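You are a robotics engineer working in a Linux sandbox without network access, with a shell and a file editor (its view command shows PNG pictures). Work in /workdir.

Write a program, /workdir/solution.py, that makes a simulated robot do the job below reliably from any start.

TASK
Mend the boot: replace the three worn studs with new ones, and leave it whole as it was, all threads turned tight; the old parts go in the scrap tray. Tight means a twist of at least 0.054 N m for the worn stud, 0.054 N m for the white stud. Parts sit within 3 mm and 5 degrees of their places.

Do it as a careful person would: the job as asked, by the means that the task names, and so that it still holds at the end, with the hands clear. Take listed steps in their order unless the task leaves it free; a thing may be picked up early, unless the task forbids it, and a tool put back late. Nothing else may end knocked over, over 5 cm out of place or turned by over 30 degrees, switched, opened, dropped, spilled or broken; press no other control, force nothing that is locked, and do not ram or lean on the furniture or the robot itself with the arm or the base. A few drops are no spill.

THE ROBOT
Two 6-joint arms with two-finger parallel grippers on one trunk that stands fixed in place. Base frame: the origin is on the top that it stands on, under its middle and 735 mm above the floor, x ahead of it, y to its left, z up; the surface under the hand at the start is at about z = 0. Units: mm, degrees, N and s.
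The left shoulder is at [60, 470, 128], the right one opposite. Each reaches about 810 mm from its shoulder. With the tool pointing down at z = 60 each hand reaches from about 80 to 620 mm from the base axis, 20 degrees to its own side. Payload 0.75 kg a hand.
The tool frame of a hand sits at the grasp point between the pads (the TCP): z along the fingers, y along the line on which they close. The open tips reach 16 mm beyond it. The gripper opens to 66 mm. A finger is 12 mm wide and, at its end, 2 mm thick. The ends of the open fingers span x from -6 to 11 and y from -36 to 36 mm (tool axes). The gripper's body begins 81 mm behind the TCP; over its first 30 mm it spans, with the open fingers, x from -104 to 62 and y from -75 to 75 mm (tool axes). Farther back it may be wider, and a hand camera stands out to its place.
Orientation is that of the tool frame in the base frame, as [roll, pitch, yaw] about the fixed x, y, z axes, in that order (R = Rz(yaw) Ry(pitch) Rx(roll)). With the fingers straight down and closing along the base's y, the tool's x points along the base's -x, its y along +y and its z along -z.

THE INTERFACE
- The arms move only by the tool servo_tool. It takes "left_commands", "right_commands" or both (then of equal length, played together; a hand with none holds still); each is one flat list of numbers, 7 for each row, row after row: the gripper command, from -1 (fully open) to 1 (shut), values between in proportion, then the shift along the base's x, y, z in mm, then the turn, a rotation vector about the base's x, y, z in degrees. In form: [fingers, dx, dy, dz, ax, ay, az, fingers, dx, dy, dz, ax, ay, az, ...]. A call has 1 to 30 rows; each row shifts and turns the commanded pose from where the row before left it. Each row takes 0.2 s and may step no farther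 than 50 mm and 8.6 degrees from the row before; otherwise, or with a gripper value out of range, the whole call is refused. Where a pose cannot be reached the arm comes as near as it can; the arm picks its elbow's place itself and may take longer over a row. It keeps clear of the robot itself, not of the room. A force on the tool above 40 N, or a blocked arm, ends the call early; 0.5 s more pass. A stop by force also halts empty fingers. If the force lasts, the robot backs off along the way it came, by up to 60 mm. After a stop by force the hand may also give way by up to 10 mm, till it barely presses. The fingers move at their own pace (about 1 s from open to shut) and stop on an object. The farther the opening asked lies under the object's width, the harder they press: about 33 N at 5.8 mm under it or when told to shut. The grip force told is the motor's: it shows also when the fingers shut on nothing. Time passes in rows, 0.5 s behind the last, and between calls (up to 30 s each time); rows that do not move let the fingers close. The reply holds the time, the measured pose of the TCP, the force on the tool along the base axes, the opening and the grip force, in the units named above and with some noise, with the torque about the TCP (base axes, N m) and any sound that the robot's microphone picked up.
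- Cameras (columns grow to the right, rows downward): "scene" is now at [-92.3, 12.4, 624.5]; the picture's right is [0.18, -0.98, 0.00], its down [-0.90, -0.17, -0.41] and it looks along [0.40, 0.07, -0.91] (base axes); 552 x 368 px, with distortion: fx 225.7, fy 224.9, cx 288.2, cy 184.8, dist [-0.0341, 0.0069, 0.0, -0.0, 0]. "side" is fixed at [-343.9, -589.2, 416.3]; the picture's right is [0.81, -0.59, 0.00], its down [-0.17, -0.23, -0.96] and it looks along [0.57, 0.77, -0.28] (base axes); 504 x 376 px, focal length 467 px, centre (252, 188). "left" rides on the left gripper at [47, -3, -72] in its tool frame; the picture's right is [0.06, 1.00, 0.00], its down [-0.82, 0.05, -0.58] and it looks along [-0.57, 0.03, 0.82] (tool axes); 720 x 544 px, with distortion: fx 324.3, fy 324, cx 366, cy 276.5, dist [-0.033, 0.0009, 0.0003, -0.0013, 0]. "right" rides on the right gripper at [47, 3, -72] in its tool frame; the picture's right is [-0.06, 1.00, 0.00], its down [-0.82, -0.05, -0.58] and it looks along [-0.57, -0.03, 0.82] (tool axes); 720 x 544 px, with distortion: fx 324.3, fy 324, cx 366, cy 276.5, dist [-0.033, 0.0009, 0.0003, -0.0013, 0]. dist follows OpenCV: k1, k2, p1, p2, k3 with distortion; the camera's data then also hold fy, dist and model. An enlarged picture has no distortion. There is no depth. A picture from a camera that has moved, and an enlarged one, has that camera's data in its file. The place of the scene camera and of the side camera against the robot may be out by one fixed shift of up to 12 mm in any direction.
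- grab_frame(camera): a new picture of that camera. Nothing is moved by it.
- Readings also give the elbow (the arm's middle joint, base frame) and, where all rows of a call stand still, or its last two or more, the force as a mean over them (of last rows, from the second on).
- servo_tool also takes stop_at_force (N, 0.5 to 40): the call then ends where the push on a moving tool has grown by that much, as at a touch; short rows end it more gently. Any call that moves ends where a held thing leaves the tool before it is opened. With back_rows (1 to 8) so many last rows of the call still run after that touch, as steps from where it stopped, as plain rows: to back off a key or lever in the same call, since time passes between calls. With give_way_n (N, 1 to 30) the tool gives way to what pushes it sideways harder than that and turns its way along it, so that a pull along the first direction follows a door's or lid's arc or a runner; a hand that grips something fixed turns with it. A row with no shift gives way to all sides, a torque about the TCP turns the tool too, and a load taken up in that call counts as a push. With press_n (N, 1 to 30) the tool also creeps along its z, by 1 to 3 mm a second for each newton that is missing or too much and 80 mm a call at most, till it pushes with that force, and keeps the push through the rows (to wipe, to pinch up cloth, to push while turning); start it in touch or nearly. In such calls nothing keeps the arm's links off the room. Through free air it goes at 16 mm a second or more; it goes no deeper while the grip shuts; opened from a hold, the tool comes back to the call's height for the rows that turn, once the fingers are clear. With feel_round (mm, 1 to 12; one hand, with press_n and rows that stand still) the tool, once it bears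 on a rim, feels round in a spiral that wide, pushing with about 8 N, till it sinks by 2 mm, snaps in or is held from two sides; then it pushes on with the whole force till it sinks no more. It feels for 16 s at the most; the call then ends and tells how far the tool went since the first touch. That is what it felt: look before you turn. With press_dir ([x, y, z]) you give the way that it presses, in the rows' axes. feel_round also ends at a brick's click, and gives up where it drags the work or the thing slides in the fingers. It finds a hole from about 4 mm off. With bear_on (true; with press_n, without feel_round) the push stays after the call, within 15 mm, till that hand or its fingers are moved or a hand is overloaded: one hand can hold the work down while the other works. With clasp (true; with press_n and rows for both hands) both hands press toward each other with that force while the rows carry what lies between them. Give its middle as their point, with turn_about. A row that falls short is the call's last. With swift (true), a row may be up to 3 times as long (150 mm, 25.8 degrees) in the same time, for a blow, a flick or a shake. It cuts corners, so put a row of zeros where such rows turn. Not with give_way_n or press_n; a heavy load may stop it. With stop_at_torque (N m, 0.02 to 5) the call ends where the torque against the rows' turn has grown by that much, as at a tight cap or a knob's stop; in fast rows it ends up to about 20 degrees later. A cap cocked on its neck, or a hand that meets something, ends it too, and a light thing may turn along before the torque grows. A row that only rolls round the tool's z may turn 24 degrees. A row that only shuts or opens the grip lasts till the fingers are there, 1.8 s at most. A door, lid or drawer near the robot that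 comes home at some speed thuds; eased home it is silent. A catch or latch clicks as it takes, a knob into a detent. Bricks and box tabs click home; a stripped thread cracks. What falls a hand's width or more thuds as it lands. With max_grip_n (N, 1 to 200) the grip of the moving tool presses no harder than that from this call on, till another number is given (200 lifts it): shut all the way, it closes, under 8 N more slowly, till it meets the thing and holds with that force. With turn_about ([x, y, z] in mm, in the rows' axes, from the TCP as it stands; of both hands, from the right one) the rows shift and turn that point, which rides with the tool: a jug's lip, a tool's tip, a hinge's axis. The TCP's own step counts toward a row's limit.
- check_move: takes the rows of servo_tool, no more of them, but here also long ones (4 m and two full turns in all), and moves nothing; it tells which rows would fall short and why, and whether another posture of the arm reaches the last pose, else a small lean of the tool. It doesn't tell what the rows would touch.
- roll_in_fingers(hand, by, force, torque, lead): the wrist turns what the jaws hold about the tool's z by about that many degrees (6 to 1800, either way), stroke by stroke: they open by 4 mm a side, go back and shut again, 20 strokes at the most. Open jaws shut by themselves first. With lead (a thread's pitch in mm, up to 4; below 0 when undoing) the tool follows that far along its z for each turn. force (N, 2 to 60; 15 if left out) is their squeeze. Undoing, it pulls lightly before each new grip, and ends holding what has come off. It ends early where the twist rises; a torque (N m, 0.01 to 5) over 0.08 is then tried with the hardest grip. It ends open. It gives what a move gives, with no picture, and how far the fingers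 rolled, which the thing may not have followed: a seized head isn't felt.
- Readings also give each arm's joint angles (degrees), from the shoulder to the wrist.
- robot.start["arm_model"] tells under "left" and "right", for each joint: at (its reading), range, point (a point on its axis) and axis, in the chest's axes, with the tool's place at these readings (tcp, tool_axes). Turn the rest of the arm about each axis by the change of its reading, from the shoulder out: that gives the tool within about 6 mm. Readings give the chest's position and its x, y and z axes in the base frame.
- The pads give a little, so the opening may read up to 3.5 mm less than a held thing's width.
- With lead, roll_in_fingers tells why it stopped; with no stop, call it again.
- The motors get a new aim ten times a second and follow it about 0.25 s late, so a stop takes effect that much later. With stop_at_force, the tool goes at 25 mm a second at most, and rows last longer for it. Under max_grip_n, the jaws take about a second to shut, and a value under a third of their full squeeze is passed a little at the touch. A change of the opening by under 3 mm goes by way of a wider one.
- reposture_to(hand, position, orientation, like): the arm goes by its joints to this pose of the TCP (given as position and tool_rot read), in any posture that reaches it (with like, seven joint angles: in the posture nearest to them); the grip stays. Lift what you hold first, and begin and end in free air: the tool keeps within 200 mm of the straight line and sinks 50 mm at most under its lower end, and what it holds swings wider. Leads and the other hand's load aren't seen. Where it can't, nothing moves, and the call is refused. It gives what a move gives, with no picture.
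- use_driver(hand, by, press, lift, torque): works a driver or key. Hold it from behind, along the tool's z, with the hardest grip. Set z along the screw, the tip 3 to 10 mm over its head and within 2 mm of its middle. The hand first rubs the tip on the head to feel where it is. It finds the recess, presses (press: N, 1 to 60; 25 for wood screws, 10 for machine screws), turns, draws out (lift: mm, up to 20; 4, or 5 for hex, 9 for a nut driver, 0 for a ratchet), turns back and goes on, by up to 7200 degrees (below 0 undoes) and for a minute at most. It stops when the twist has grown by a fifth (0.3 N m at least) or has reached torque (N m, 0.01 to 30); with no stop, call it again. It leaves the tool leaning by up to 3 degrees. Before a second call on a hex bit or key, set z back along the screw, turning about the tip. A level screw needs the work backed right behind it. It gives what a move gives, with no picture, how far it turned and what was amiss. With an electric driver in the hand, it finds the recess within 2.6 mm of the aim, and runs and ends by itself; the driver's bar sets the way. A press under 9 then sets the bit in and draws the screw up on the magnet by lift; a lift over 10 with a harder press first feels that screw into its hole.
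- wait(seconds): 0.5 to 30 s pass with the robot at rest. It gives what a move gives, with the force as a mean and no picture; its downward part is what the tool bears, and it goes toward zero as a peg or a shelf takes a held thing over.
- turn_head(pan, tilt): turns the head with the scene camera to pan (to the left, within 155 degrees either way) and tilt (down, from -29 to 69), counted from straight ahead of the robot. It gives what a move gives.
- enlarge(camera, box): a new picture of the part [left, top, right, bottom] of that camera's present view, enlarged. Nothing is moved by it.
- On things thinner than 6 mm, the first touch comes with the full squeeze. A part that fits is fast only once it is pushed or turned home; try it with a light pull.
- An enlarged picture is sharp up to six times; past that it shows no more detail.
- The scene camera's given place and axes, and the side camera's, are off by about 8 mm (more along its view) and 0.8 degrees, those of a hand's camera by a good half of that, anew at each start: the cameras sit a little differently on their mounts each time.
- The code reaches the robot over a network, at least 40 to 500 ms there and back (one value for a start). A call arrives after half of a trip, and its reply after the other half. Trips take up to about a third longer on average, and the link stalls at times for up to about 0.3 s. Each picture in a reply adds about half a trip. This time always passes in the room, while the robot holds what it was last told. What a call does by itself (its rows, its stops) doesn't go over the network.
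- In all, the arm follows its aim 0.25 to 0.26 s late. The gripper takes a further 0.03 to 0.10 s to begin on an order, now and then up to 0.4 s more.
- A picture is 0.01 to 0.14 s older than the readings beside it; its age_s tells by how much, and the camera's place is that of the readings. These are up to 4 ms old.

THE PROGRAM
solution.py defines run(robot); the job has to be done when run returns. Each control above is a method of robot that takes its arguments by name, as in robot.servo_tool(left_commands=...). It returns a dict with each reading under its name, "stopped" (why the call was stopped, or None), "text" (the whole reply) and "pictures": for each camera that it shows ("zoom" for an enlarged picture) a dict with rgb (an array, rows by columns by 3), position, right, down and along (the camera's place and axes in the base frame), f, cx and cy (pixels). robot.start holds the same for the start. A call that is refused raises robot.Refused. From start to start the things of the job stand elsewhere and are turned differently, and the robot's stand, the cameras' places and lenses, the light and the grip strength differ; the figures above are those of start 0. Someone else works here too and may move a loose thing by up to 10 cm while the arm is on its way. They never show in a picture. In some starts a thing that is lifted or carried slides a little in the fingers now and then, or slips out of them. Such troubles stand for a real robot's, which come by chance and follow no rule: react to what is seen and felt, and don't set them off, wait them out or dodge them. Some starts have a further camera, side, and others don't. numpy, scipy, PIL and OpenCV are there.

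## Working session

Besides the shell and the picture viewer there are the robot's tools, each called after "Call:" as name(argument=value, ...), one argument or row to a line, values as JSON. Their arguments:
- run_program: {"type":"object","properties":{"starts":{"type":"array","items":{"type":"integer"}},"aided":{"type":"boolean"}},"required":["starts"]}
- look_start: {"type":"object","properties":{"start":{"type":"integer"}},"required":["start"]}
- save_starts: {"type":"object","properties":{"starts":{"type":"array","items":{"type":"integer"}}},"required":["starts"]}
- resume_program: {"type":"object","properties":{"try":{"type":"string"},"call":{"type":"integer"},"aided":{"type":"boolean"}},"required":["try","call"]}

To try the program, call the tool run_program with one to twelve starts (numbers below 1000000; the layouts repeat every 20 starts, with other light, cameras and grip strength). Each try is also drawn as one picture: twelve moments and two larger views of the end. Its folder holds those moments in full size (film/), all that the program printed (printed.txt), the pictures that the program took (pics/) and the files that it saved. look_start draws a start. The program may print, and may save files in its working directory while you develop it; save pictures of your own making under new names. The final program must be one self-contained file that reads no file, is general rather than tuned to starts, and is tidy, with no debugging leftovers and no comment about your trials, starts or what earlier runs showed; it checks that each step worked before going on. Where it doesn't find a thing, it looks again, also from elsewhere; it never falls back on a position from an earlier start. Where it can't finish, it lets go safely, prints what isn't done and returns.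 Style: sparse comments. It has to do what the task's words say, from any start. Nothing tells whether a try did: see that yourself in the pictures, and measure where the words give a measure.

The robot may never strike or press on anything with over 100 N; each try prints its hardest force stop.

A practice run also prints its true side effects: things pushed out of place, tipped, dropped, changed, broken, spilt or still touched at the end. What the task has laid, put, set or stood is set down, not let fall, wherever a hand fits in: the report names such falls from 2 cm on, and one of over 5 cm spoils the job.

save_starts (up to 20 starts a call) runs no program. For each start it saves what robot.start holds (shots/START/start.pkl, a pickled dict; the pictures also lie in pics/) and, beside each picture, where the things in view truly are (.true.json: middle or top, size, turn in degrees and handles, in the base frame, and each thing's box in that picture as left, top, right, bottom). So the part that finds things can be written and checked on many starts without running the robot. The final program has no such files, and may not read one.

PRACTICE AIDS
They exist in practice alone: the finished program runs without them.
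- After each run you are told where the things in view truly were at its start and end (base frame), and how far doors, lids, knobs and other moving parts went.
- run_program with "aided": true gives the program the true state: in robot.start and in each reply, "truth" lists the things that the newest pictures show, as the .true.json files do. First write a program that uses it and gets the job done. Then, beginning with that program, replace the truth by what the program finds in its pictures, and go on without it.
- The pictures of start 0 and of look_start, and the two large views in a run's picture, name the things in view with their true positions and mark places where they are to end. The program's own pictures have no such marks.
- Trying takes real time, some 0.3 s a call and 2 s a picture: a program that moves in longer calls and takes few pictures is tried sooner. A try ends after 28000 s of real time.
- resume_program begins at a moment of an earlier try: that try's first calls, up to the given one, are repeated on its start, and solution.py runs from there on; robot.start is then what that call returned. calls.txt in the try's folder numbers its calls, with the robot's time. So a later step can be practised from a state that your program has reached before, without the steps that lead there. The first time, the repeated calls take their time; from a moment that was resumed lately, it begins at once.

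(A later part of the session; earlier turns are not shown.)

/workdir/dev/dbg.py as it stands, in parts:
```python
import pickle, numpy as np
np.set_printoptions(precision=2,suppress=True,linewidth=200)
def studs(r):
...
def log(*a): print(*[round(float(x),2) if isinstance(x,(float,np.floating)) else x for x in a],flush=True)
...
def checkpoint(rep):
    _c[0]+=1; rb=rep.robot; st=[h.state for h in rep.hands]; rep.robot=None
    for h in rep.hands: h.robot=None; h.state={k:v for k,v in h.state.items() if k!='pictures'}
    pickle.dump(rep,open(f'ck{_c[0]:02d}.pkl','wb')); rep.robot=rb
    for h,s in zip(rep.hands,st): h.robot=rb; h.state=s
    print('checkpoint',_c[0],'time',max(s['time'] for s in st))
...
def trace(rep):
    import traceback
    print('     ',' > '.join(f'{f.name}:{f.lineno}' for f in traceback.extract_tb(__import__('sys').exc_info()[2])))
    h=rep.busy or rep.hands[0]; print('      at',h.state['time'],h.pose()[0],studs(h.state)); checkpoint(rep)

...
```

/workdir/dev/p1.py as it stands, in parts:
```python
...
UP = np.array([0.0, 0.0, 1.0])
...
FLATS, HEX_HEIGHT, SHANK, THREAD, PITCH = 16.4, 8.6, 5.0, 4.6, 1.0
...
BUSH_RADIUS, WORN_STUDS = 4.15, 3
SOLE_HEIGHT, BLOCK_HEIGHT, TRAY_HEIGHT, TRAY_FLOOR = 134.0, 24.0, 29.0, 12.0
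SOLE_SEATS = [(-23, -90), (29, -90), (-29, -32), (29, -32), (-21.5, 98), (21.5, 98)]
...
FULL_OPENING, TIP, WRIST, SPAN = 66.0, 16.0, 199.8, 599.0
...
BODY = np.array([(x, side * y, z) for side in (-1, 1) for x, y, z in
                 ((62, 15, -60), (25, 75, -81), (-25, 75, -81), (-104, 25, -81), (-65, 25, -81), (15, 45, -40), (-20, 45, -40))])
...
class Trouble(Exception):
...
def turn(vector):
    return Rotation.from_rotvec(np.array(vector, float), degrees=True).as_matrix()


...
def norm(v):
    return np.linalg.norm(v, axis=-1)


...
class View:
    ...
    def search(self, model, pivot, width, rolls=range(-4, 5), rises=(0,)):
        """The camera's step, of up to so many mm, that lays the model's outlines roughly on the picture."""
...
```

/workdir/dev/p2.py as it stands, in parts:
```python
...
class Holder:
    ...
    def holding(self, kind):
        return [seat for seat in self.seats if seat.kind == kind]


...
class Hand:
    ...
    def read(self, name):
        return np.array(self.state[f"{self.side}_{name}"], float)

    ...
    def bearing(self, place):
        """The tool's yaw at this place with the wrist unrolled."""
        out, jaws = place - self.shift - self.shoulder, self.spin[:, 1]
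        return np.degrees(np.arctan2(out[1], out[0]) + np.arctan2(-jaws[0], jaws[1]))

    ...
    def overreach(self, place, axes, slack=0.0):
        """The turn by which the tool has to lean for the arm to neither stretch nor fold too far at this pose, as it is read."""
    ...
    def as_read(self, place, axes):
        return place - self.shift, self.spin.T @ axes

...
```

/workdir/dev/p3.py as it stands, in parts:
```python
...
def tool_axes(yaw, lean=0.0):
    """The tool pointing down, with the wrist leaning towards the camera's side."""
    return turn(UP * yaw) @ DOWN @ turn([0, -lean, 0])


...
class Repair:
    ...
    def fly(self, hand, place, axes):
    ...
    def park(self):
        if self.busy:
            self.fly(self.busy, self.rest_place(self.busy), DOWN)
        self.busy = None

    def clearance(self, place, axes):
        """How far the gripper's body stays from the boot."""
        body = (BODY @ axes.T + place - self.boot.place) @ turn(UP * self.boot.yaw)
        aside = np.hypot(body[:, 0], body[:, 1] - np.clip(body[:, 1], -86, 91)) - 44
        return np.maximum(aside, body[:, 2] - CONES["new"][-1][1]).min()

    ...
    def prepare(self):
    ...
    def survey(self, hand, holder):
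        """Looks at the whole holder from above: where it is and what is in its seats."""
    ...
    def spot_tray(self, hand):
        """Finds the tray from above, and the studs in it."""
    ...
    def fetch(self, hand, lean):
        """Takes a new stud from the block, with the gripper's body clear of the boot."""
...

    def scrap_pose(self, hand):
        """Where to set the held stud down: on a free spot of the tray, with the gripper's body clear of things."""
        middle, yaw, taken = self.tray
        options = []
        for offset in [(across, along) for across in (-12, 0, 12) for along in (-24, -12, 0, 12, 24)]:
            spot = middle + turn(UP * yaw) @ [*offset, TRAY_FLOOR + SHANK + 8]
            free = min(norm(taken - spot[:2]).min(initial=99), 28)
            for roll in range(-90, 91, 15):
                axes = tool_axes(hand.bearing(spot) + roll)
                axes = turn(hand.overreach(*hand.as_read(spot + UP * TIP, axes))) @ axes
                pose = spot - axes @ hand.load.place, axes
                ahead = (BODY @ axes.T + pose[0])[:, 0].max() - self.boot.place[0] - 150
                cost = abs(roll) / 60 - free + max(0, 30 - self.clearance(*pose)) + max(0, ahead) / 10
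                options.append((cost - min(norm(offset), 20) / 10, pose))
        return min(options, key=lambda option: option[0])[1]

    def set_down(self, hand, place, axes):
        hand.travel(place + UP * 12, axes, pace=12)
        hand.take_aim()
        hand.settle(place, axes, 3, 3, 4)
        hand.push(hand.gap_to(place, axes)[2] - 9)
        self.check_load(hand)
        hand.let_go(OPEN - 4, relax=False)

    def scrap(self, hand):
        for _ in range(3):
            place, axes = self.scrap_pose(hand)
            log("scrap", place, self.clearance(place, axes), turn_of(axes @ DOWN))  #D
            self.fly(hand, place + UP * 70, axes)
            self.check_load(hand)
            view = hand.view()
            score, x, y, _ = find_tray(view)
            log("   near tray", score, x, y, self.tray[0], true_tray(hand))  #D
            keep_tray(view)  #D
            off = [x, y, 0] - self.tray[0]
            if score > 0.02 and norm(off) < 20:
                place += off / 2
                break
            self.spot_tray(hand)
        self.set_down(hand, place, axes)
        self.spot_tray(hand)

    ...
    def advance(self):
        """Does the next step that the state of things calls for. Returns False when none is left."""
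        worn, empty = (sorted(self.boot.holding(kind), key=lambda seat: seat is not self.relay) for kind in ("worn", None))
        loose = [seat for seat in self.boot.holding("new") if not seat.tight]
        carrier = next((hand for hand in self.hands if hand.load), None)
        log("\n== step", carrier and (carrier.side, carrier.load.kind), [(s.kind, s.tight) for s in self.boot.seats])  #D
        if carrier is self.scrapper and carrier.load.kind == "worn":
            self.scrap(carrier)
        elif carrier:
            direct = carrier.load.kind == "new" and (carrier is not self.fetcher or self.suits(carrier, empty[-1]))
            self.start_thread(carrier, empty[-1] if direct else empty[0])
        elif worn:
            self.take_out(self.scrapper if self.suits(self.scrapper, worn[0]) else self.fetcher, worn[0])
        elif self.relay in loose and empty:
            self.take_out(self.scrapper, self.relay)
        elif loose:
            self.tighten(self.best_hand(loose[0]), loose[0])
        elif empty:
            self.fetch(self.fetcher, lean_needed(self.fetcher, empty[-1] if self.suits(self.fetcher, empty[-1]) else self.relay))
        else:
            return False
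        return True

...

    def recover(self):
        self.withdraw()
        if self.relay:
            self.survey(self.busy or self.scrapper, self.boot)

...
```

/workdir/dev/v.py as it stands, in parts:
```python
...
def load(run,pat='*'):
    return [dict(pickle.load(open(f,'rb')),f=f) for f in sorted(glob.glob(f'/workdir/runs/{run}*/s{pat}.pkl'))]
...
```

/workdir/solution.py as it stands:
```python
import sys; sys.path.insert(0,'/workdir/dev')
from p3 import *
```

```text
   colour [ 29. -90.] new [0.6  0.64 0.66] [0.26 0.35 0.42] 1.07
   colour [-29. -32.] new [0.66 0.68 0.68] [0.81 0.85 0.91] 0.92
   colour [ 29. -32.] new [0.62 0.62 0.66] [0.33 0.39 0.45] 0.92
   colour [-21.5  98. ] new [0.68 0.74 0.75] [0.69 0.77 0.82] 1.09
   colour [21.5 98. ] new [0.69 0.74 0.74] [0.68 0.74 0.81] 1.05

== step None [('new', True), ('new', True), ('new', True), ('new', True), ('new', True), ('new', True)]

start 72: the program ran to its end; ended at 894 s after 510 calls; force stops 0; side effects: none; picture: runs/028_start72/film.png
truly, at the start (base frame, mm): white stud middle [147.0, -161.0, 31.0], turned -90.0 degrees; white stud middle [186.0, -48.0, 140.0], turned -90.0 degrees; white stud middle [128.0, 10.0, 140.0], turned -90.0 degrees; white stud middle [147.0, -208.0, 31.0], turned -90.0 degrees; white stud middle [147.0, -255.0, 31.0], turned -90.0 degrees; white stud middle [178.0, 140.0, 140.0], turned -90.0 degrees; worn stud middle [134.0, -48.0, 137.0], turned -90.0 degrees; worn stud middle [186.0, 10.0, 137.0], turned -90.0 degrees; worn stud middle [135.0, 140.0, 137.0], turned -90.0 degrees; scrap tray top [157.0, 287.0, 12.0], turned -87.0 degrees; boot stand middle [157.0, 42.0, 71.0], turned -90.0 degrees; stud leaflet middle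 [428.0, 42.0, 133.0], turned -103.0 degrees; stud block middle [147.0, -208.0, 16.0], turned -90.0 degrees; red work board middle [157.0, 42.0, 4.0], turned -90.0 degrees; scrap tray middle [157.0, 287.0, 19.0], turned -87.0 degrees
truly, at the end (base frame, mm): white stud middle [186.0, 10.0, 140.0], turned -111.0 degrees; white stud middle [185.0, -48.0, 140.0], turned -90.0 degrees; white stud middle [128.0, 10.0, 140.0], turned -90.0 degrees; white stud middle [133.0, -48.0, 140.0], turned 73.0 degrees; white stud middle [135.0, 140.0, 140.0], turned 156.0 degrees; white stud middle [178.0, 140.0, 140.0], turned -90.0 degrees; worn stud middle [148.0, 306.0, 20.0], turned 169.0 degrees; worn stud middle [174.0, 307.0, 20.0], turned 84.0 degrees; worn stud middle [169.0, 278.0, 21.0], turned 104.0 degrees; scrap tray top [157.0, 287.0, 12.0], turned -87.0 degrees; scrap tray middle [157.0, 287.0, 19.0], turned -87.0 degrees; stud block middle [147.0, -208.0, 16.0], turned -90.0 degrees; stud leaflet middle [428.0, 42.0, 133.0], turned -103.0 degrees
('white', [186.0, 10.0, 141.0], -164.0, 0)]
stroke -263 0.13 15.4 0.0 [-0.68 -0.48  2.03] 863.6 [('white', [186.0, 10.0, 140.0], -67.0, 0)]
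stroke -3 0.12 15.4 0.05 [-0.68 -0.56  2.03] 864.7 [('white', [186.0, 10.0, 140.0], -70.0, 0)]
stroke -3 0.11 15.4 0.07 [-0.69 -0.43  2.03] 865.8 [('white', [186.0, 10.0, 140.0], -73.0, 0)]
stroke -3 0.1 15.4 0.01 [-0.75 -0.53  2.03] 866.9 [('white', [186.0, 10.0, 140.0], -76.0, 0)]
stroke -3 0.09 15.4 0.04 [-0.61 -0.5   2.03] 868.0 [('white', [186.0, 10.0, 140.0], -79.0, 0)]
stroke -3 0.08 15.4 0.04 [-0.71 -0.48  2.03] 869.2 [('white', [186.0, 10.0, 140.0], -82.0, 0)]
stroke -3 0.08 15.4 0.03 [-0.67 -0.48  1.93] 870.3 [('white', [186.0, 10.0, 140.0], -85.0, 0)]
stroke -3 0.07 15.4 0.08 [-0.68 -0.45  2.03] 871.4 [('white', [186.0, 10.0, 140.0], -88.0, 0)]
stroke -3 0.06 15.4 0.06 [-0.72 -0.55  1.93] 872.5 [('white', [186.0, 10.0, 140.0], -91.0, 0)]
stroke -3 0.05 15.4 0.08 [-0.64 -0.43  1.93] 873.6 [('white', [186.0, 10.0, 140.0], -94.0, 0)]
stroke -3 0.04 15.4 0.08 [-0.69 -0.53  1.93] 874.7 [('white', [186.0, 10.0, 140.0], -97.0, 0)]
stroke -3 0.04 15.4 0.11 [-0.71 -0.41  1.93] 875.8 [('white', [186.0, 10.0, 140.0], -99.0, 0)]
stroke -3 0.03 15.4 0.07 [-0.65 -0.41  1.93] 876.9 [('white', [186.0, 10.0, 140.0], -102.0, 0)]
stroke -3 0.02 15.4 0.15 [-0.7  -0.52  1.93] 878.0 [('white', [186.0, 10.0, 140.0], -105.0, 0)]
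stroke -1 0.01 15.4 0.09 [-0.59 -0.38  1.93] 879.1 [('white', [186.0, 10.0, 140.0], -107.0, 0)]
stroke -3 0.01 15.4 0.14 [-0.67 -0.5   1.93] 880.2 [('white', [186.0, 10.0, 140.0], -109.0, 0)]
stroke -2 0.0 15.4 0.15 [-0.66 -0.49  1.93] 881.4 [('white', [186.0, 10.0, 140.0], -111.0, 0)]
stroke -1 0.0 15.4 0.27 [-0.74 -0.39  1.93] 882.4 [('white', [186.0, 10.0, 140.0], -111.0, 0)]
checkpoint 17 time 883.5

== step None [('new', True), ('new', True), ('new', True), ('new', True), ('new', True), ('new', True)]
look right boot [ 0.7   0.43  0.52  0.22 -0.61 -1.05] 0.98 -> [ 0.52 -0.56 -0.75] [-1.34 -1.35 -1.31]
      pic 73
   colour [-23. -90.] new [0.71 0.73 0.72] [0.59 0.61 0.58] 0.97
   colour [ 29. -90.] new [0.66 0.69 0.69] [0.55 0.58 0.57] 1.01
   colour [-29. -32.] new [0.71 0.73 0.7 ] [0.84 0.87 0.9 ] 0.87
   colour [ 29. -32.] new [0.66 0.7  0.73] [0.41 0.44 0.45] 1.04
   colour [-21.5  98. ] new [0.79 0.81 0.8 ] [0.79 0.83 0.85] 0.93
   colour [21.5 98. ] new [0.7  0.75 0.74] [0.83 0.9  0.94] 1.05

== step None [('new', True), ('new', True), ('new', True), ('new', True), ('new', True), ('new', True)]

start 74: the program ran to its end; ended at 820 s after 518 calls; force stops 0; side effects: none; picture: runs/028_start74/film.png
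truly, at the start (base frame, mm): white stud middle [197.0, -161.0, 31.0], turned -90.0 degrees; white stud middle [236.0, -48.0, 140.0], turned -90.0 degrees; white stud middle [178.0, 10.0, 140.0], turned -90.0 degrees; white stud middle [197.0, -208.0, 31.0], turned -90.0 degrees; white stud middle [197.0, -255.0, 31.0], turned -90.0 degrees; white stud middle [228.0, 140.0, 140.0], turned -90.0 degrees; worn stud middle [184.0, -48.0, 137.0], turned -90.0 degrees; worn stud middle [236.0, 10.0, 137.0], turned -90.0 degrees; worn stud middle [185.0, 140.0, 137.0], turned -90.0 degrees; scrap tray top [207.0, 287.0, 12.0], turned -87.0 degrees; boot stand middle [207.0, 42.0, 71.0], turned -90.0 degrees; stud leaflet middle [489.0, 152.0, 133.0], turned -106.0 degrees; stud block middle [197.0, -208.0, 16.0], turned -90.0 degrees; red work board middle [207.0, 42.0, 4.0], turned -90.0 degrees; scrap tray middle [207.0, 287.0, 19.0], turned -87.0 degrees
truly, at the end (base frame, mm): white stud middle [235.0, 10.0, 140.0], turned -124.0 degrees; white stud middle [235.0, -48.0, 140.0], turned -90.0 degrees; white stud middle [177.0, 10.0, 140.0], turned -90.0 degrees; white stud middle [183.0, -48.0, 140.0], turned 180.0 degrees; white stud middle [185.0, 140.0, 140.0], turned 167.0 degrees; white stud middle [228.0, 140.0, 140.0], turned -90.0 degrees; worn stud middle [221.0, 274.0, 21.0], turned 105.0 degrees; worn stud middle [183.0, 310.0, 20.0], turned 102.0 degrees; worn stud middle [218.0, 315.0, 21.0], turned 110.0 degrees; scrap tray top [207.0, 287.0, 12.0], turned -87.0 degrees; scrap tray middle [207.0, 287.0, 19.0], turned -87.0 degrees; stud block middle [197.0, -208.0, 16.0], turned -90.0 degrees; stud leaflet middle [489.0, 152.0, 133.0], turned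 -106.0 degrees; boot stand middle [206.0, 42.0, 71.0], turned -90.0 degrees
  0.8  -0.74 -0.59  0.75]
closed 15.4 19.9 [-0.25  0.27  0.9  -0.52 -0.54  0.85] -27.57 0.85 [('white', [235.0, 10.0, 141.0], -177.0, 0)]
stroke -261 0.13 15.2 -0.01 [-0.83  0.11  1.91] 793.5 [('white', [235.0, 10.0, 140.0], -79.0, 0)]
stroke -3 0.12 15.2 0.05 [-0.79  0.11  1.91] 794.4 [('white', [235.0, 10.0, 140.0], -82.0, 0)]
stroke -3 0.11 15.2 0.04 [-0.79  0.03  1.91] 795.4 [('white', [235.0, 10.0, 140.0], -85.0, 0)]
stroke -3 0.1 15.2 0.04 [-0.77  0.01  1.9 ] 796.4 [('white', [235.0, 10.0, 140.0], -88.0, 0)]
stroke -3 0.09 15.2 0.04 [-0.75  0.04  1.91] 797.3 [('white', [235.0, 10.0, 140.0], -91.0, 0)]
stroke -3 0.08 15.2 0.03 [-0.63  0.07  1.91] 798.3 [('white', [235.0, 10.0, 140.0], -94.0, 0)]
stroke -3 0.08 15.2 0.05 [-0.69  0.06  1.9 ] 799.3 [('white', [235.0, 10.0, 140.0], -97.0, 0)]
stroke -3 0.07 15.2 0.08 [-0.57  0.09  1.81] 800.3 [('white', [235.0, 10.0, 140.0], -100.0, 0)]
stroke -3 0.06 15.2 0.09 [-0.66  0.1   1.91] 801.2 [('white', [235.0, 10.0, 140.0], -103.0, 0)]
stroke -3 0.05 15.2 0.06 [-0.53  0.09  1.9 ] 802.2 [('white', [235.0, 10.0, 140.0], -105.0, 0)]
stroke -3 0.04 15.2 0.1 [-0.51  0.11  1.91] 803.2 [('white', [235.0, 10.0, 140.0], -108.0, 0)]
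stroke -3 0.04 15.2 0.11 [-0.6  0.1  1.9] 804.1 [('white', [235.0, 10.0, 140.0], -111.0, 0)]
stroke -3 0.03 15.2 0.1 [-0.48  0.11  1.8 ] 805.1 [('white', [235.0, 10.0, 140.0], -115.0, 0)]
stroke -3 0.02 15.2 0.09 [-0.45  0.13  1.81] 806.2 [('white', [235.0, 10.0, 140.0], -117.0, 0)]
stroke -3 0.01 15.2 0.14 [-0.52  0.12  1.8 ] 807.1 [('white', [235.0, 10.0, 140.0], -120.0, 0)]
stroke -3 0.0 15.2 0.13 [-0.39  0.1   1.8 ] 808.1 [('white', [235.0, 10.0, 140.0], -123.0, 0)]
stroke -2 0.0 15.4 0.27 [-0.47  0.11  1.8 ] 809.1 [('white', [235.0, 10.0, 140.0], -124.0, 0)]
checkpoint 17 time 810.0

== step None [('new', True), ('new', True), ('new', True), ('new', True), ('new', True), ('new', True)]
look right boot [ 0.09  0.13 -0.35 -1.06 -0.47 -0.46] 0.99 -> [ 0.54 -0.06  0.15] [-0.56 -0.95 -7.67]
      pic 73
   colour [-23. -90.] new [0.66 0.7  0.68] [0.64 0.69 0.68] 0.94
   colour [ 29. -90.] new [0.6  0.63 0.59] [0.33 0.36 0.34] 0.85
   colour [-29. -32.] new [0.6  0.63 0.64] [0.79 0.84 0.9 ] 0.95
   colour [ 29. -32.] new [0.57 0.61 0.6 ] [0.43 0.47 0.45] 0.85
   colour [-21.5  98. ] new [0.73 0.78 0.77] [0.73 0.78 0.8 ] 1.03
   colour [21.5 98. ] new [0.71 0.76 0.74] [0.76 0.83 0.87] 0.97

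== step None [('new', True), ('new', True), ('new', True), ('new', True), ('new', True), ('new', True)]

start 77: the program ran to its end; ended at 1054 s after 530 calls; force stops 0; side effects: none; picture: runs/028_start77/film.png
truly, at the start (base frame, mm): white stud middle [197.0, -161.0, 31.0], turned -90.0 degrees; white stud middle [236.0, -48.0, 140.0], turned -90.0 degrees; white stud middle [178.0, 10.0, 140.0], turned -90.0 degrees; white stud middle [197.0, -208.0, 31.0], turned -90.0 degrees; white stud middle [197.0, -255.0, 31.0], turned -90.0 degrees; white stud middle [228.0, 140.0, 140.0], turned -90.0 degrees; worn stud middle [184.0, -48.0, 137.0], turned -90.0 degrees; worn stud middle [236.0, 10.0, 137.0], turned -90.0 degrees; worn stud middle [185.0, 140.0, 137.0], turned -90.0 degrees; scrap tray top [207.0, 287.0, 12.0], turned -87.0 degrees; boot stand middle [207.0, 42.0, 71.0], turned -90.0 degrees; stud leaflet middle [466.0, -10.0, 133.0], turned -101.0 degrees; stud block middle [197.0, -208.0, 16.0], turned -90.0 degrees; red work board middle [207.0, 42.0, 4.0], turned -90.0 degrees; scrap tray middle [207.0, 287.0, 19.0], turned -87.0 degrees
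truly, at the end (base frame, mm): white stud middle [236.0, 11.0, 140.0], turned -119.0 degrees; white stud middle [236.0, -47.0, 140.0], turned -90.0 degrees; white stud middle [178.0, 11.0, 140.0], turned -90.0 degrees; white stud middle [184.0, -47.0, 140.0], turned -176.0 degrees; white stud middle [185.0, 141.0, 140.0], turned 160.0 degrees; white stud middle [228.0, 141.0, 140.0], turned -90.0 degrees; worn stud middle [222.0, 278.0, 21.0], turned 97.0 degrees; worn stud middle [197.0, 310.0, 21.0], turned 97.0 degrees; worn stud middle [197.0, 275.0, 21.0], turned 106.0 degrees; scrap tray top [207.0, 287.0, 12.0], turned -87.0 degrees; scrap tray middle [207.0, 287.0, 19.0], turned -87.0 degrees; stud block middle [197.0, -208.0, 16.0], turned -90.0 degrees; boot stand middle [207.0, 43.0, 71.0], turned -90.0 degrees
0, 141.0], -173.0, 0)]
stroke -261 0.13 15.4 -0.0 [-0.19 -0.37  2.91] 1017.6 [('white', [236.0, 11.0, 140.0], -74.0, 0)]
stroke -3 0.12 15.4 0.02 [-0.18 -0.46  2.81] 1019.0 [('white', [236.0, 11.0, 140.0], -77.0, 0)]
stroke -3 0.11 15.4 0.02 [-0.17 -0.45  2.81] 1020.3 [('white', [236.0, 11.0, 140.0], -80.0, 0)]
stroke -3 0.1 15.4 -0.0 [-0.14 -0.42  2.81] 1021.7 [('white', [236.0, 11.0, 140.0], -83.0, 0)]
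stroke -3 0.09 15.4 0.02 [-0.23 -0.3   2.81] 1023.0 [('white', [236.0, 11.0, 140.0], -86.0, 0)]
stroke -3 0.08 15.4 0.04 [-0.21 -0.39  2.81] 1024.4 [('white', [236.0, 11.0, 140.0], -89.0, 0)]
stroke -3 0.08 15.4 0.02 [-0.19 -0.37  2.81] 1025.7 [('white', [236.0, 11.0, 140.0], -92.0, 0)]
stroke -3 0.07 15.4 0.05 [-0.18 -0.35  2.81] 1027.1 [('white', [236.0, 11.0, 140.0], -95.0, 0)]
stroke -3 0.06 15.4 0.02 [-0.25 -0.36  2.81] 1028.5 [('white', [236.0, 11.0, 140.0], -98.0, 0)]
stroke -3 0.05 15.4 0.08 [-0.23 -0.34  2.81] 1029.9 [('white', [236.0, 11.0, 140.0], -101.0, 0)]
stroke -3 0.04 15.4 0.04 [-0.21 -0.35  2.81] 1031.2 [('white', [236.0, 11.0, 140.0], -104.0, 0)]
stroke -3 0.04 15.4 0.1 [-0.19 -0.33  2.81] 1032.6 [('white', [236.0, 11.0, 140.0], -107.0, 0)]
stroke -3 0.03 15.4 0.09 [-0.13 -0.2   2.71] 1034.0 [('white', [236.0, 11.0, 140.0], -110.0, 0)]
stroke -3 0.02 15.4 0.12 [-0.23 -0.31  2.81] 1035.3 [('white', [236.0, 11.0, 140.0], -113.0, 0)]
stroke -3 0.01 15.4 0.12 [-0.2  -0.22  2.71] 1036.7 [('white', [236.0, 11.0, 140.0], -116.0, 0)]
stroke -3 0.0 15.4 0.13 [-0.27 -0.3   2.71] 1038.1 [('white', [236.0, 11.0, 140.0], -119.0, 0)]
stroke -2 0.0 15.4 0.21 [-0.26 -0.1   2.71] 1039.4 [('white', [236.0, 11.0, 140.0], -119.0, 0)]
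stroke -1 0.0 15.5 0.26 [-0.23 -0.11  2.82] 1040.8 [('white', [236.0, 11.0, 140.0], -119.0, 0)]
checkpoint 17 time 1042.1

== step None [('new', True), ('new', True), ('new', True), ('new', True), ('new', True), ('new', True)]
look right boot [ 0.24  0.2  -0.51  0.69 -0.15 -0.83] 0.99 -> [ 0.22 -1.65 -1.1 ] [-2.06 -0.47 -4.45]
      pic 73
   colour [-23. -90.] new [0.7  0.73 0.71] [0.71 0.75 0.71] 0.95
   colour [ 29. -90.] new [0.66 0.68 0.66] [0.39 0.44 0.41] 0.92
   colour [-29. -32.] new [0.69 0.73 0.69] [0.81 0.86 0.92] 0.91
   colour [ 29. -32.] new [0.65 0.69 0.7 ] [0.61 0.66 0.64] 0.95
   colour [-21.5  98. ] new [0.74 0.79 0.78] [0.77 0.82 0.84] 1.08
   colour [21.5 98. ] new [0.73 0.78 0.76] [0.79 0.83 0.88] 1.05

== step None [('new', True), ('new', True), ('new', True), ('new', True), ('new', True), ('new', True)]

start 78: the program ran to its end; ended at 834 s after 527 calls; force stops 0; side effects: none; picture: runs/028_start78/film.png
truly, at the start (base frame, mm): white stud middle [247.0, -161.0, 31.0], turned -90.0 degrees; white stud middle [286.0, -48.0, 140.0], turned -90.0 degrees; white stud middle [228.0, 10.0, 140.0], turned -90.0 degrees; white stud middle [247.0, -208.0, 31.0], turned -90.0 degrees; white stud middle [247.0, -255.0, 31.0], turned -90.0 degrees; white stud middle [278.0, 140.0, 140.0], turned -90.0 degrees; worn stud middle [234.0, -48.0, 137.0], turned -90.0 degrees; worn stud middle [286.0, 10.0, 137.0], turned -90.0 degrees; worn stud middle [235.0, 140.0, 137.0], turned -90.0 degrees; scrap tray top [257.0, 287.0, 12.0], turned -87.0 degrees; boot stand middle [257.0, 42.0, 71.0], turned -90.0 degrees; stud block middle [247.0, -208.0, 16.0], turned -90.0 degrees; red work board middle [257.0, 42.0, 4.0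], turned -90.0 degrees; scrap tray middle [257.0, 287.0, 19.0], turned -87.0 degrees; stud leaflet middle [555.0, 59.0, 133.0], turned -80.0 degrees
truly, at the end (base frame, mm): white stud middle [233.0, -48.0, 140.0], turned -119.0 degrees; white stud middle [285.0, -49.0, 140.0], turned -90.0 degrees; white stud middle [227.0, 10.0, 140.0], turned -90.0 degrees; white stud middle [285.0, 9.0, 140.0], turned 119.0 degrees; white stud middle [235.0, 140.0, 140.0], turned 167.0 degrees; white stud middle [278.0, 139.0, 140.0], turned -90.0 degrees; worn stud middle [247.0, 321.0, 20.0], turned 111.0 degrees; worn stud middle [270.0, 279.0, 21.0], turned 104.0 degrees; worn stud middle [242.0, 289.0, 21.0], turned 116.0 degrees; scrap tray top [257.0, 287.0, 12.0], turned -87.0 degrees; scrap tray middle [257.0, 287.0, 19.0], turned -87.0 degrees; stud block middle [247.0, -208.0, 16.0], turned -90.0 degrees; boot stand middle [257.0, 42.0, 71.0], turned -90.0 degrees
 -48.0, 141.0], -172.0, 0)]
stroke -262 0.13 15.2 0.02 [-0.24 -0.48  3.13] 806.4 [('white', [233.0, -48.0, 140.0], -74.0, 0)]
stroke -3 0.12 15.2 -0.0 [-0.31 -0.55  3.13] 807.4 [('white', [233.0, -48.0, 140.0], -77.0, 0)]
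stroke -3 0.11 15.2 0.0 [-0.29 -0.53  3.13] 808.4 [('white', [233.0, -48.0, 140.0], -80.0, 0)]
stroke -3 0.1 15.2 0.06 [-0.28 -0.53  3.13] 809.3 [('white', [233.0, -48.0, 140.0], -84.0, 0)]
stroke -3 0.09 15.2 0.02 [-0.35 -0.61  3.13] 810.3 [('white', [233.0, -48.0, 140.0], -87.0, 0)]
stroke -3 0.08 15.2 0.01 [-0.31 -0.59  3.13] 811.3 [('white', [233.0, -48.0, 140.0], -90.0, 0)]
stroke -3 0.08 15.2 0.05 [-0.3  -0.59  3.13] 812.2 [('white', [233.0, -48.0, 140.0], -93.0, 0)]
stroke -3 0.07 15.2 0.04 [-0.39 -0.59  3.13] 813.2 [('white', [233.0, -48.0, 140.0], -96.0, 0)]
stroke -3 0.06 15.2 0.06 [-0.36 -0.65  3.13] 814.2 [('white', [233.0, -48.0, 140.0], -99.0, 0)]
stroke -3 0.05 15.2 0.07 [-0.43 -0.65  3.13] 815.2 [('white', [233.0, -48.0, 140.0], -102.0, 0)]
stroke -3 0.04 15.2 0.08 [-0.42 -0.65  3.13] 816.1 [('white', [233.0, -48.0, 140.0], -104.0, 0)]
stroke -3 0.03 15.2 0.11 [-0.39 -0.65  3.13] 817.1 [('white', [233.0, -48.0, 140.0], -108.0, 0)]
stroke -3 0.03 15.2 0.09 [-0.47 -0.65  3.13] 818.1 [('white', [233.0, -48.0, 140.0], -110.0, 0)]
stroke -3 0.02 15.2 0.14 [-0.42 -0.64  3.13] 819.1 [('white', [233.0, -48.0, 140.0], -113.0, 0)]
stroke -2 0.01 15.2 0.12 [-0.44 -0.64  3.13] 820.2 [('white', [233.0, -48.0, 140.0], -115.0, 0)]
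stroke -3 0.01 15.2 0.11 [-0.48 -0.74  3.03] 821.2 [('white', [233.0, -48.0, 140.0], -118.0, 0)]
stroke -2 0.0 15.5 0.19 [-0.56 -0.74  3.03] 822.2 [('white', [233.0, -48.0, 140.0], -119.0, 0)]
stroke -1 0.0 15.5 0.24 [-0.55 -0.75  3.03] 823.1 [('white', [233.0, -48.0, 140.0], -119.0, 0)]
checkpoint 17 time 824.1

== step None [('new', True), ('new', True), ('new', True), ('new', True), ('new', True), ('new', True)]
look right boot [ 1.27 -0.21 -0.49  0.36 -0.55  1.24] 1.0 -> [1.5  0.34 2.74] [-0.29  2.63  0.13]
      pic 73
   colour [-23. -90.] new [0.73 0.76 0.72] [0.79 0.83 0.84] 0.83
   colour [ 29. -90.] new [0.75 0.79 0.78] [0.5  0.55 0.54] 1.01
   colour [-29. -32.] new [0.78 0.82 0.8 ] [0.85 0.9  0.93] 0.96
   colour [ 29. -32.] new [0.71 0.76 0.75] [0.46 0.51 0.52] 0.98
   colour [-21.5  98. ] new [0.8  0.85 0.85] [0.83 0.89 0.91] 1.15
   colour [21.5 98. ] new [0.82 0.87 0.86] [0.83 0.89 0.91] 1.2

== step None [('new', True), ('new', True), ('new', True), ('new', True), ('new', True), ('new', True)]
```

```bash
cd /workdir/runs; grep -E "TROUBLE|STOP|unsettled|refused|KIND" 028_*/printed.txt | grep -v "unknown ->" | cut -c1-200; cat 028_*/printed.txt | grep -E "^   settled" | awk '{print $2}' | sort -n | uniq -c | tr '\n' ' '; echo; for d in 028_*; do echo -n "$d count:"; grep "scrap count" $d/printed.txt | awk '{printf "%s ",$3}'; echo -n " near:"; grep "near tray" $d/printed.txt | awk '{printf "%s ",$3}'; echo -n " minmet:"; grep "^look" $d/printed.txt | sed 's/.*\] \([0-9.]*\) ->.*/\1/' | sort -n | head -3 | tr '\n' ' '; echo -n " loadz:"; grep "^   load" $d/printed.txt | sed 's/.*\[\(.*\)\].*/\1/' | awk '{print $3}' | sort -n | sed -n '1p;$p' | tr '\n' ' '; echo -n " w:"; grep HELD $d/printed.txt | awk '{print $4}' | sort -n | sed -n '1p;$p' | tr '\n' ' ';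 echo -n "pressed:"; grep -c pressed $d/printed.txt; done
```

```text
    461 0     496 1     119 2      43 3      19 4       8 5      11 6       6 7       3 8       1 9       2 10 
028_start60 count:0 1 2 3  near:0.04 0.22 0.09  minmet:0.66 0.67 0.71  loadz:13.33 18.28  w:15.4 15.4 pressed:4
028_start63 count:0 0 1 2 3  near:0.07 0.06 0.23 0.16  minmet:0.69 0.7 0.7  loadz:13.01 18.94  w:15.2 15.2 pressed:4
028_start65 count:0 1 2 3  near:0.04 0.17 0.12  minmet:0.66 0.66 0.66  loadz:14.28 18.96  w:15.4 15.4 pressed:4
028_start66 count:0 1 2 3  near:0.06 0.15 0.19  minmet:0.53 0.63 0.64  loadz:12.62 19.96  w:15.4 15.4 pressed:4
028_start67 count:0 1 2 3  near:0.16 0.13 0.15  minmet:0.72 0.74 0.74  loadz:14.58 19.77  w:15.3 15.3 pressed:4
028_start68 count:0 0 0 0 1 2 3  near:0.07 0.07 0.06 0.13 0.21  minmet:0.56 0.7 0.7  loadz:12.66 18.61  w:15.3 15.6 pressed:4
028_start69 count:0 1 2 3  near:0.12 0.24 0.24  minmet:0.57 0.69 0.69  loadz:11.7 19.47  w:15.3 15.4 pressed:4
028_start70 count:0 1 2 3  near:0.2 0.27 0.29  minmet:0.63 0.66 0.68  loadz:13.71 19.18  w:15.3 15.4 pressed:4
028_start72 count:0 1 2 3  near:0.07 0.03 0.24  minmet:0.53 0.63 0.65  loadz:13.03 18.74  w:15.4 15.4 pressed:4
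028_start74 count:0 1 2 3  near:0.05 0.22 0.12  minmet:0.64 0.69 0.71  loadz:13.27 17.47  w:15.2 15.6 pressed:4
028_start77 count:0 1 2 3  near:0.06 0.2 0.2  minmet:0.65 0.67 0.68  loadz:14.77 18.46  w:15.4 15.4 pressed:4
028_start78 count:0 1 2 3  near:0.13 0.21 0.15  minmet:0.72 0.72 0.72  loadz:13.58 17.53  w:15.2 15.5 pressed:4
```

View /workdir/runs/028_start69/film.png

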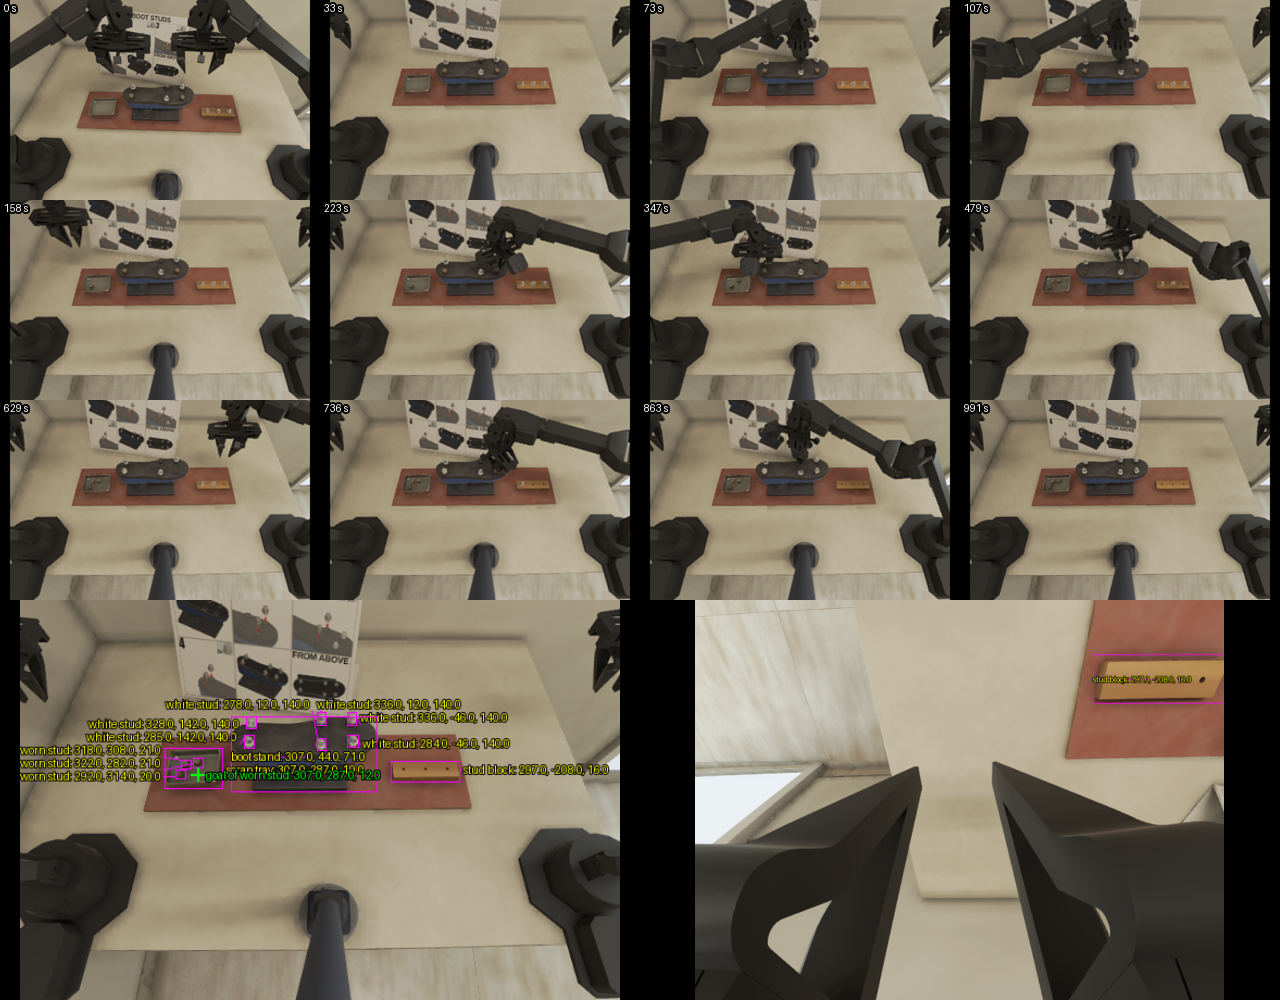

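```bash
cd /workdir/dev; python3 - <<'E'
def rep(s,a,b):
    assert s.count(a)==1,(a,s.count(a))
    return s.replace(a,b)
s=open('p3.py').read()
a=s.index("    def scrap_pose(self"); b=s.index("    def set_down(")
s=s[:a]+'''    def lay_pose(self, hand, spots, taken=np.zeros((0, 2))):
        """How to lay the held stud down: on a free one of these spots, with the gripper's body clear of things."""
        options = []
        for spot in spots + UP * (SHANK + 8):
            free = min(norm(taken - spot[:2]).min(initial=99), 28) + min(norm((spot - spots.mean(0))[:2]), 20) / 10
            for roll in range(-90, 91, 15):
                axes = tool_axes(hand.bearing(spot) + roll)
                axes = turn(hand.overreach(*hand.as_read(spot + UP * TIP, axes))) @ axes
                pose = spot - axes @ hand.load.place, axes
                ahead = (BODY @ axes.T + pose[0])[:, 0].max() - self.boot.place[0] - 150
                options.append((abs(roll) / 60 - free + max(0, 30 - self.clearance(*pose)) + max(0, ahead) / 10, pose))
        return min(options, key=lambda option: option[0])[1]

'''+s[b:]
s=rep(s,"""            place, axes = self.scrap_pose(hand)
""","""            middle, yaw, taken = self.tray
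            spots = np.array([(across, along, TRAY_FLOOR) for across in (-12, 0, 12) for along in range(-24, 25, 12)])
            place, axes = self.lay_pose(hand, middle + spots @ turn(UP * yaw).T, taken)
""")
s=rep(s,"off = [x, y, 0] - self.tray[0]","off = [x, y, 0] - middle")
s=rep(s,"""        elif empty:
            self.fetch(""","""        elif empty and self.block.holding("new"):
            self.fetch(""")
a=s.index("    def recover(self):")
s=s[:a]+'''    def missing(self, kind):
        """How many studs of this kind are in none of the places where they may be."""
        known = len(self.boot.holding(kind)) + sum(hand.load.kind == kind for hand in self.hands if hand.load)
        if kind == "worn":
            return WORN_STUDS - known - len(self.tray[2])
        return len(SOLE_SEATS) - known - len(self.block.holding(kind))

    def take_stock(self):
        self.survey(self.busy or self.scrapper, self.boot)
        if self.missing("worn"):
            self.spot_tray(self.scrapper)
        if self.missing("new"):
            self.survey(self.fetcher, self.block)

    def undone(self):
        if not self.relay:
            return ["the work was not begun"]
        counts = {"worn studs not in the tray": WORN_STUDS - len(self.tray[2]),
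                  "seats without a tight new stud": sum(seat.kind != "new" or not seat.tight for seat in self.boot.seats)}
        return [f"{count} {what}" for what, count in counts.items() if count > 0]

    def work(self):
        if self.relay:
            self.take_stock()
        else:
            self.prepare()
        while self.advance():
            checkpoint(self)  #D
        self.take_stock()
        if self.undone():
            raise Trouble("the job is not whole")

    def leave(self):
        """Lays down what is still held and brings the hands clear."""
        for hand in self.hands:
            if hand.load and hand is self.scrapper:
                self.scrap(hand)
            elif hand.load:
                spots = self.block.place * [1, 1, 0] + UP * BOARD_HEIGHT + [(-45, 0, 0), (45, 0, 0)]
                place, axes = self.lay_pose(hand, spots)
                self.fly(hand, place + UP * 70, axes)
                self.set_down(hand, place, axes)
        self.park()


def attempt(repair, action):
    """Carries the action out and returns whether that worked; if not, the hand is drawn back."""
    for step in (action, repair.withdraw, repair.withdraw):
        try:
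            step()
            return step is action
        except (Trouble, repair.robot.Refused) as trouble:
            print("Trouble:", trouble)
            trace(repair)  #D
    return False


def run(robot):
    repair, states = Repair(robot), []
    while not attempt(repair, repair.work):
        states.append([(seat.kind, seat.tight) for seat in repair.boot.seats])
        if states.count(states[-1]) == 6 or len(states) == 25:
            break
    if not attempt(repair, repair.leave):
        attempt(repair, repair.leave)
    undone = repair.undone()
    print("Not done: " + "; ".join(undone) if undone else "Done: three new studs are tight, the worn ones lie in the tray.")
'''
open('p3.py','w').write(s)
s=open('p1.py').read()
s=rep(s,"SOLE_HEIGHT, BLOCK_HEIGHT, TRAY_HEIGHT, TRAY_FLOOR = 134.0, 24.0, 29.0, 12.0","SOLE_HEIGHT, BLOCK_HEIGHT, TRAY_HEIGHT, TRAY_FLOOR, BOARD_HEIGHT = 134.0, 24.0, 29.0, 12.0, 8.0")
open('p1.py','w').write(s)
s=open('dbg.py').read()
s=s.replace("import pickle, numpy as np\n","import pickle, numpy as np, builtins\ndef print(*a,**k):\n    with open('log.txt','a') as f: builtins.print(*a,file=f)\n__all__=['log','near','keep','keep_tray','held','true_tray','trace','checkpoint','resume','auto_resume','studs']\n",1)
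open('dbg.py','w').write(s)
E
cat > build.py <<'E'
import re,ast,sys
parts=[''.join(l for l in open(f'/workdir/dev/{n}.py') if not l.rstrip().endswith('#D')).strip('\n') for n in ('p1','p2','p3')]
s='\n\n\n'.join(parts)+'\n'
ast.parse(s); assert '#D' not in s and not re.search(r'\b(log|keep|held|trace|checkpoint)\(',s.replace('np.log(',''))
open(sys.argv[1] if len(sys.argv)>1 else '/workdir/solution.py','w').write(s); print(s.count('\n'),'lines; longest',max(map(len,s.split('\n'))))
E
python3 build.py; cd ..; python3 -c "import solution"; python3 -m pyflakes solution.py 2>&1 | head
```

```text
python3.13: No module named pyflakesTraceback (most recent call last):
  File "/workdir/dev/build.py", line 4, in <module>
    ast.parse(s); assert '#D' not in s and not re.search(r'\b(log|keep|held|trace|checkpoint)\(',s.replace('np.log(',''))
    ~~~~~~~~~^^^
    return compile(source, filename, mode, flags,
                   _feature_version=feature_version, optimize=optimize)
  File "<unknown>", line 1137
    self.take_stock()
    ^^^^
IndentationError: expected an indented block after 'while' statement on line 1136
```

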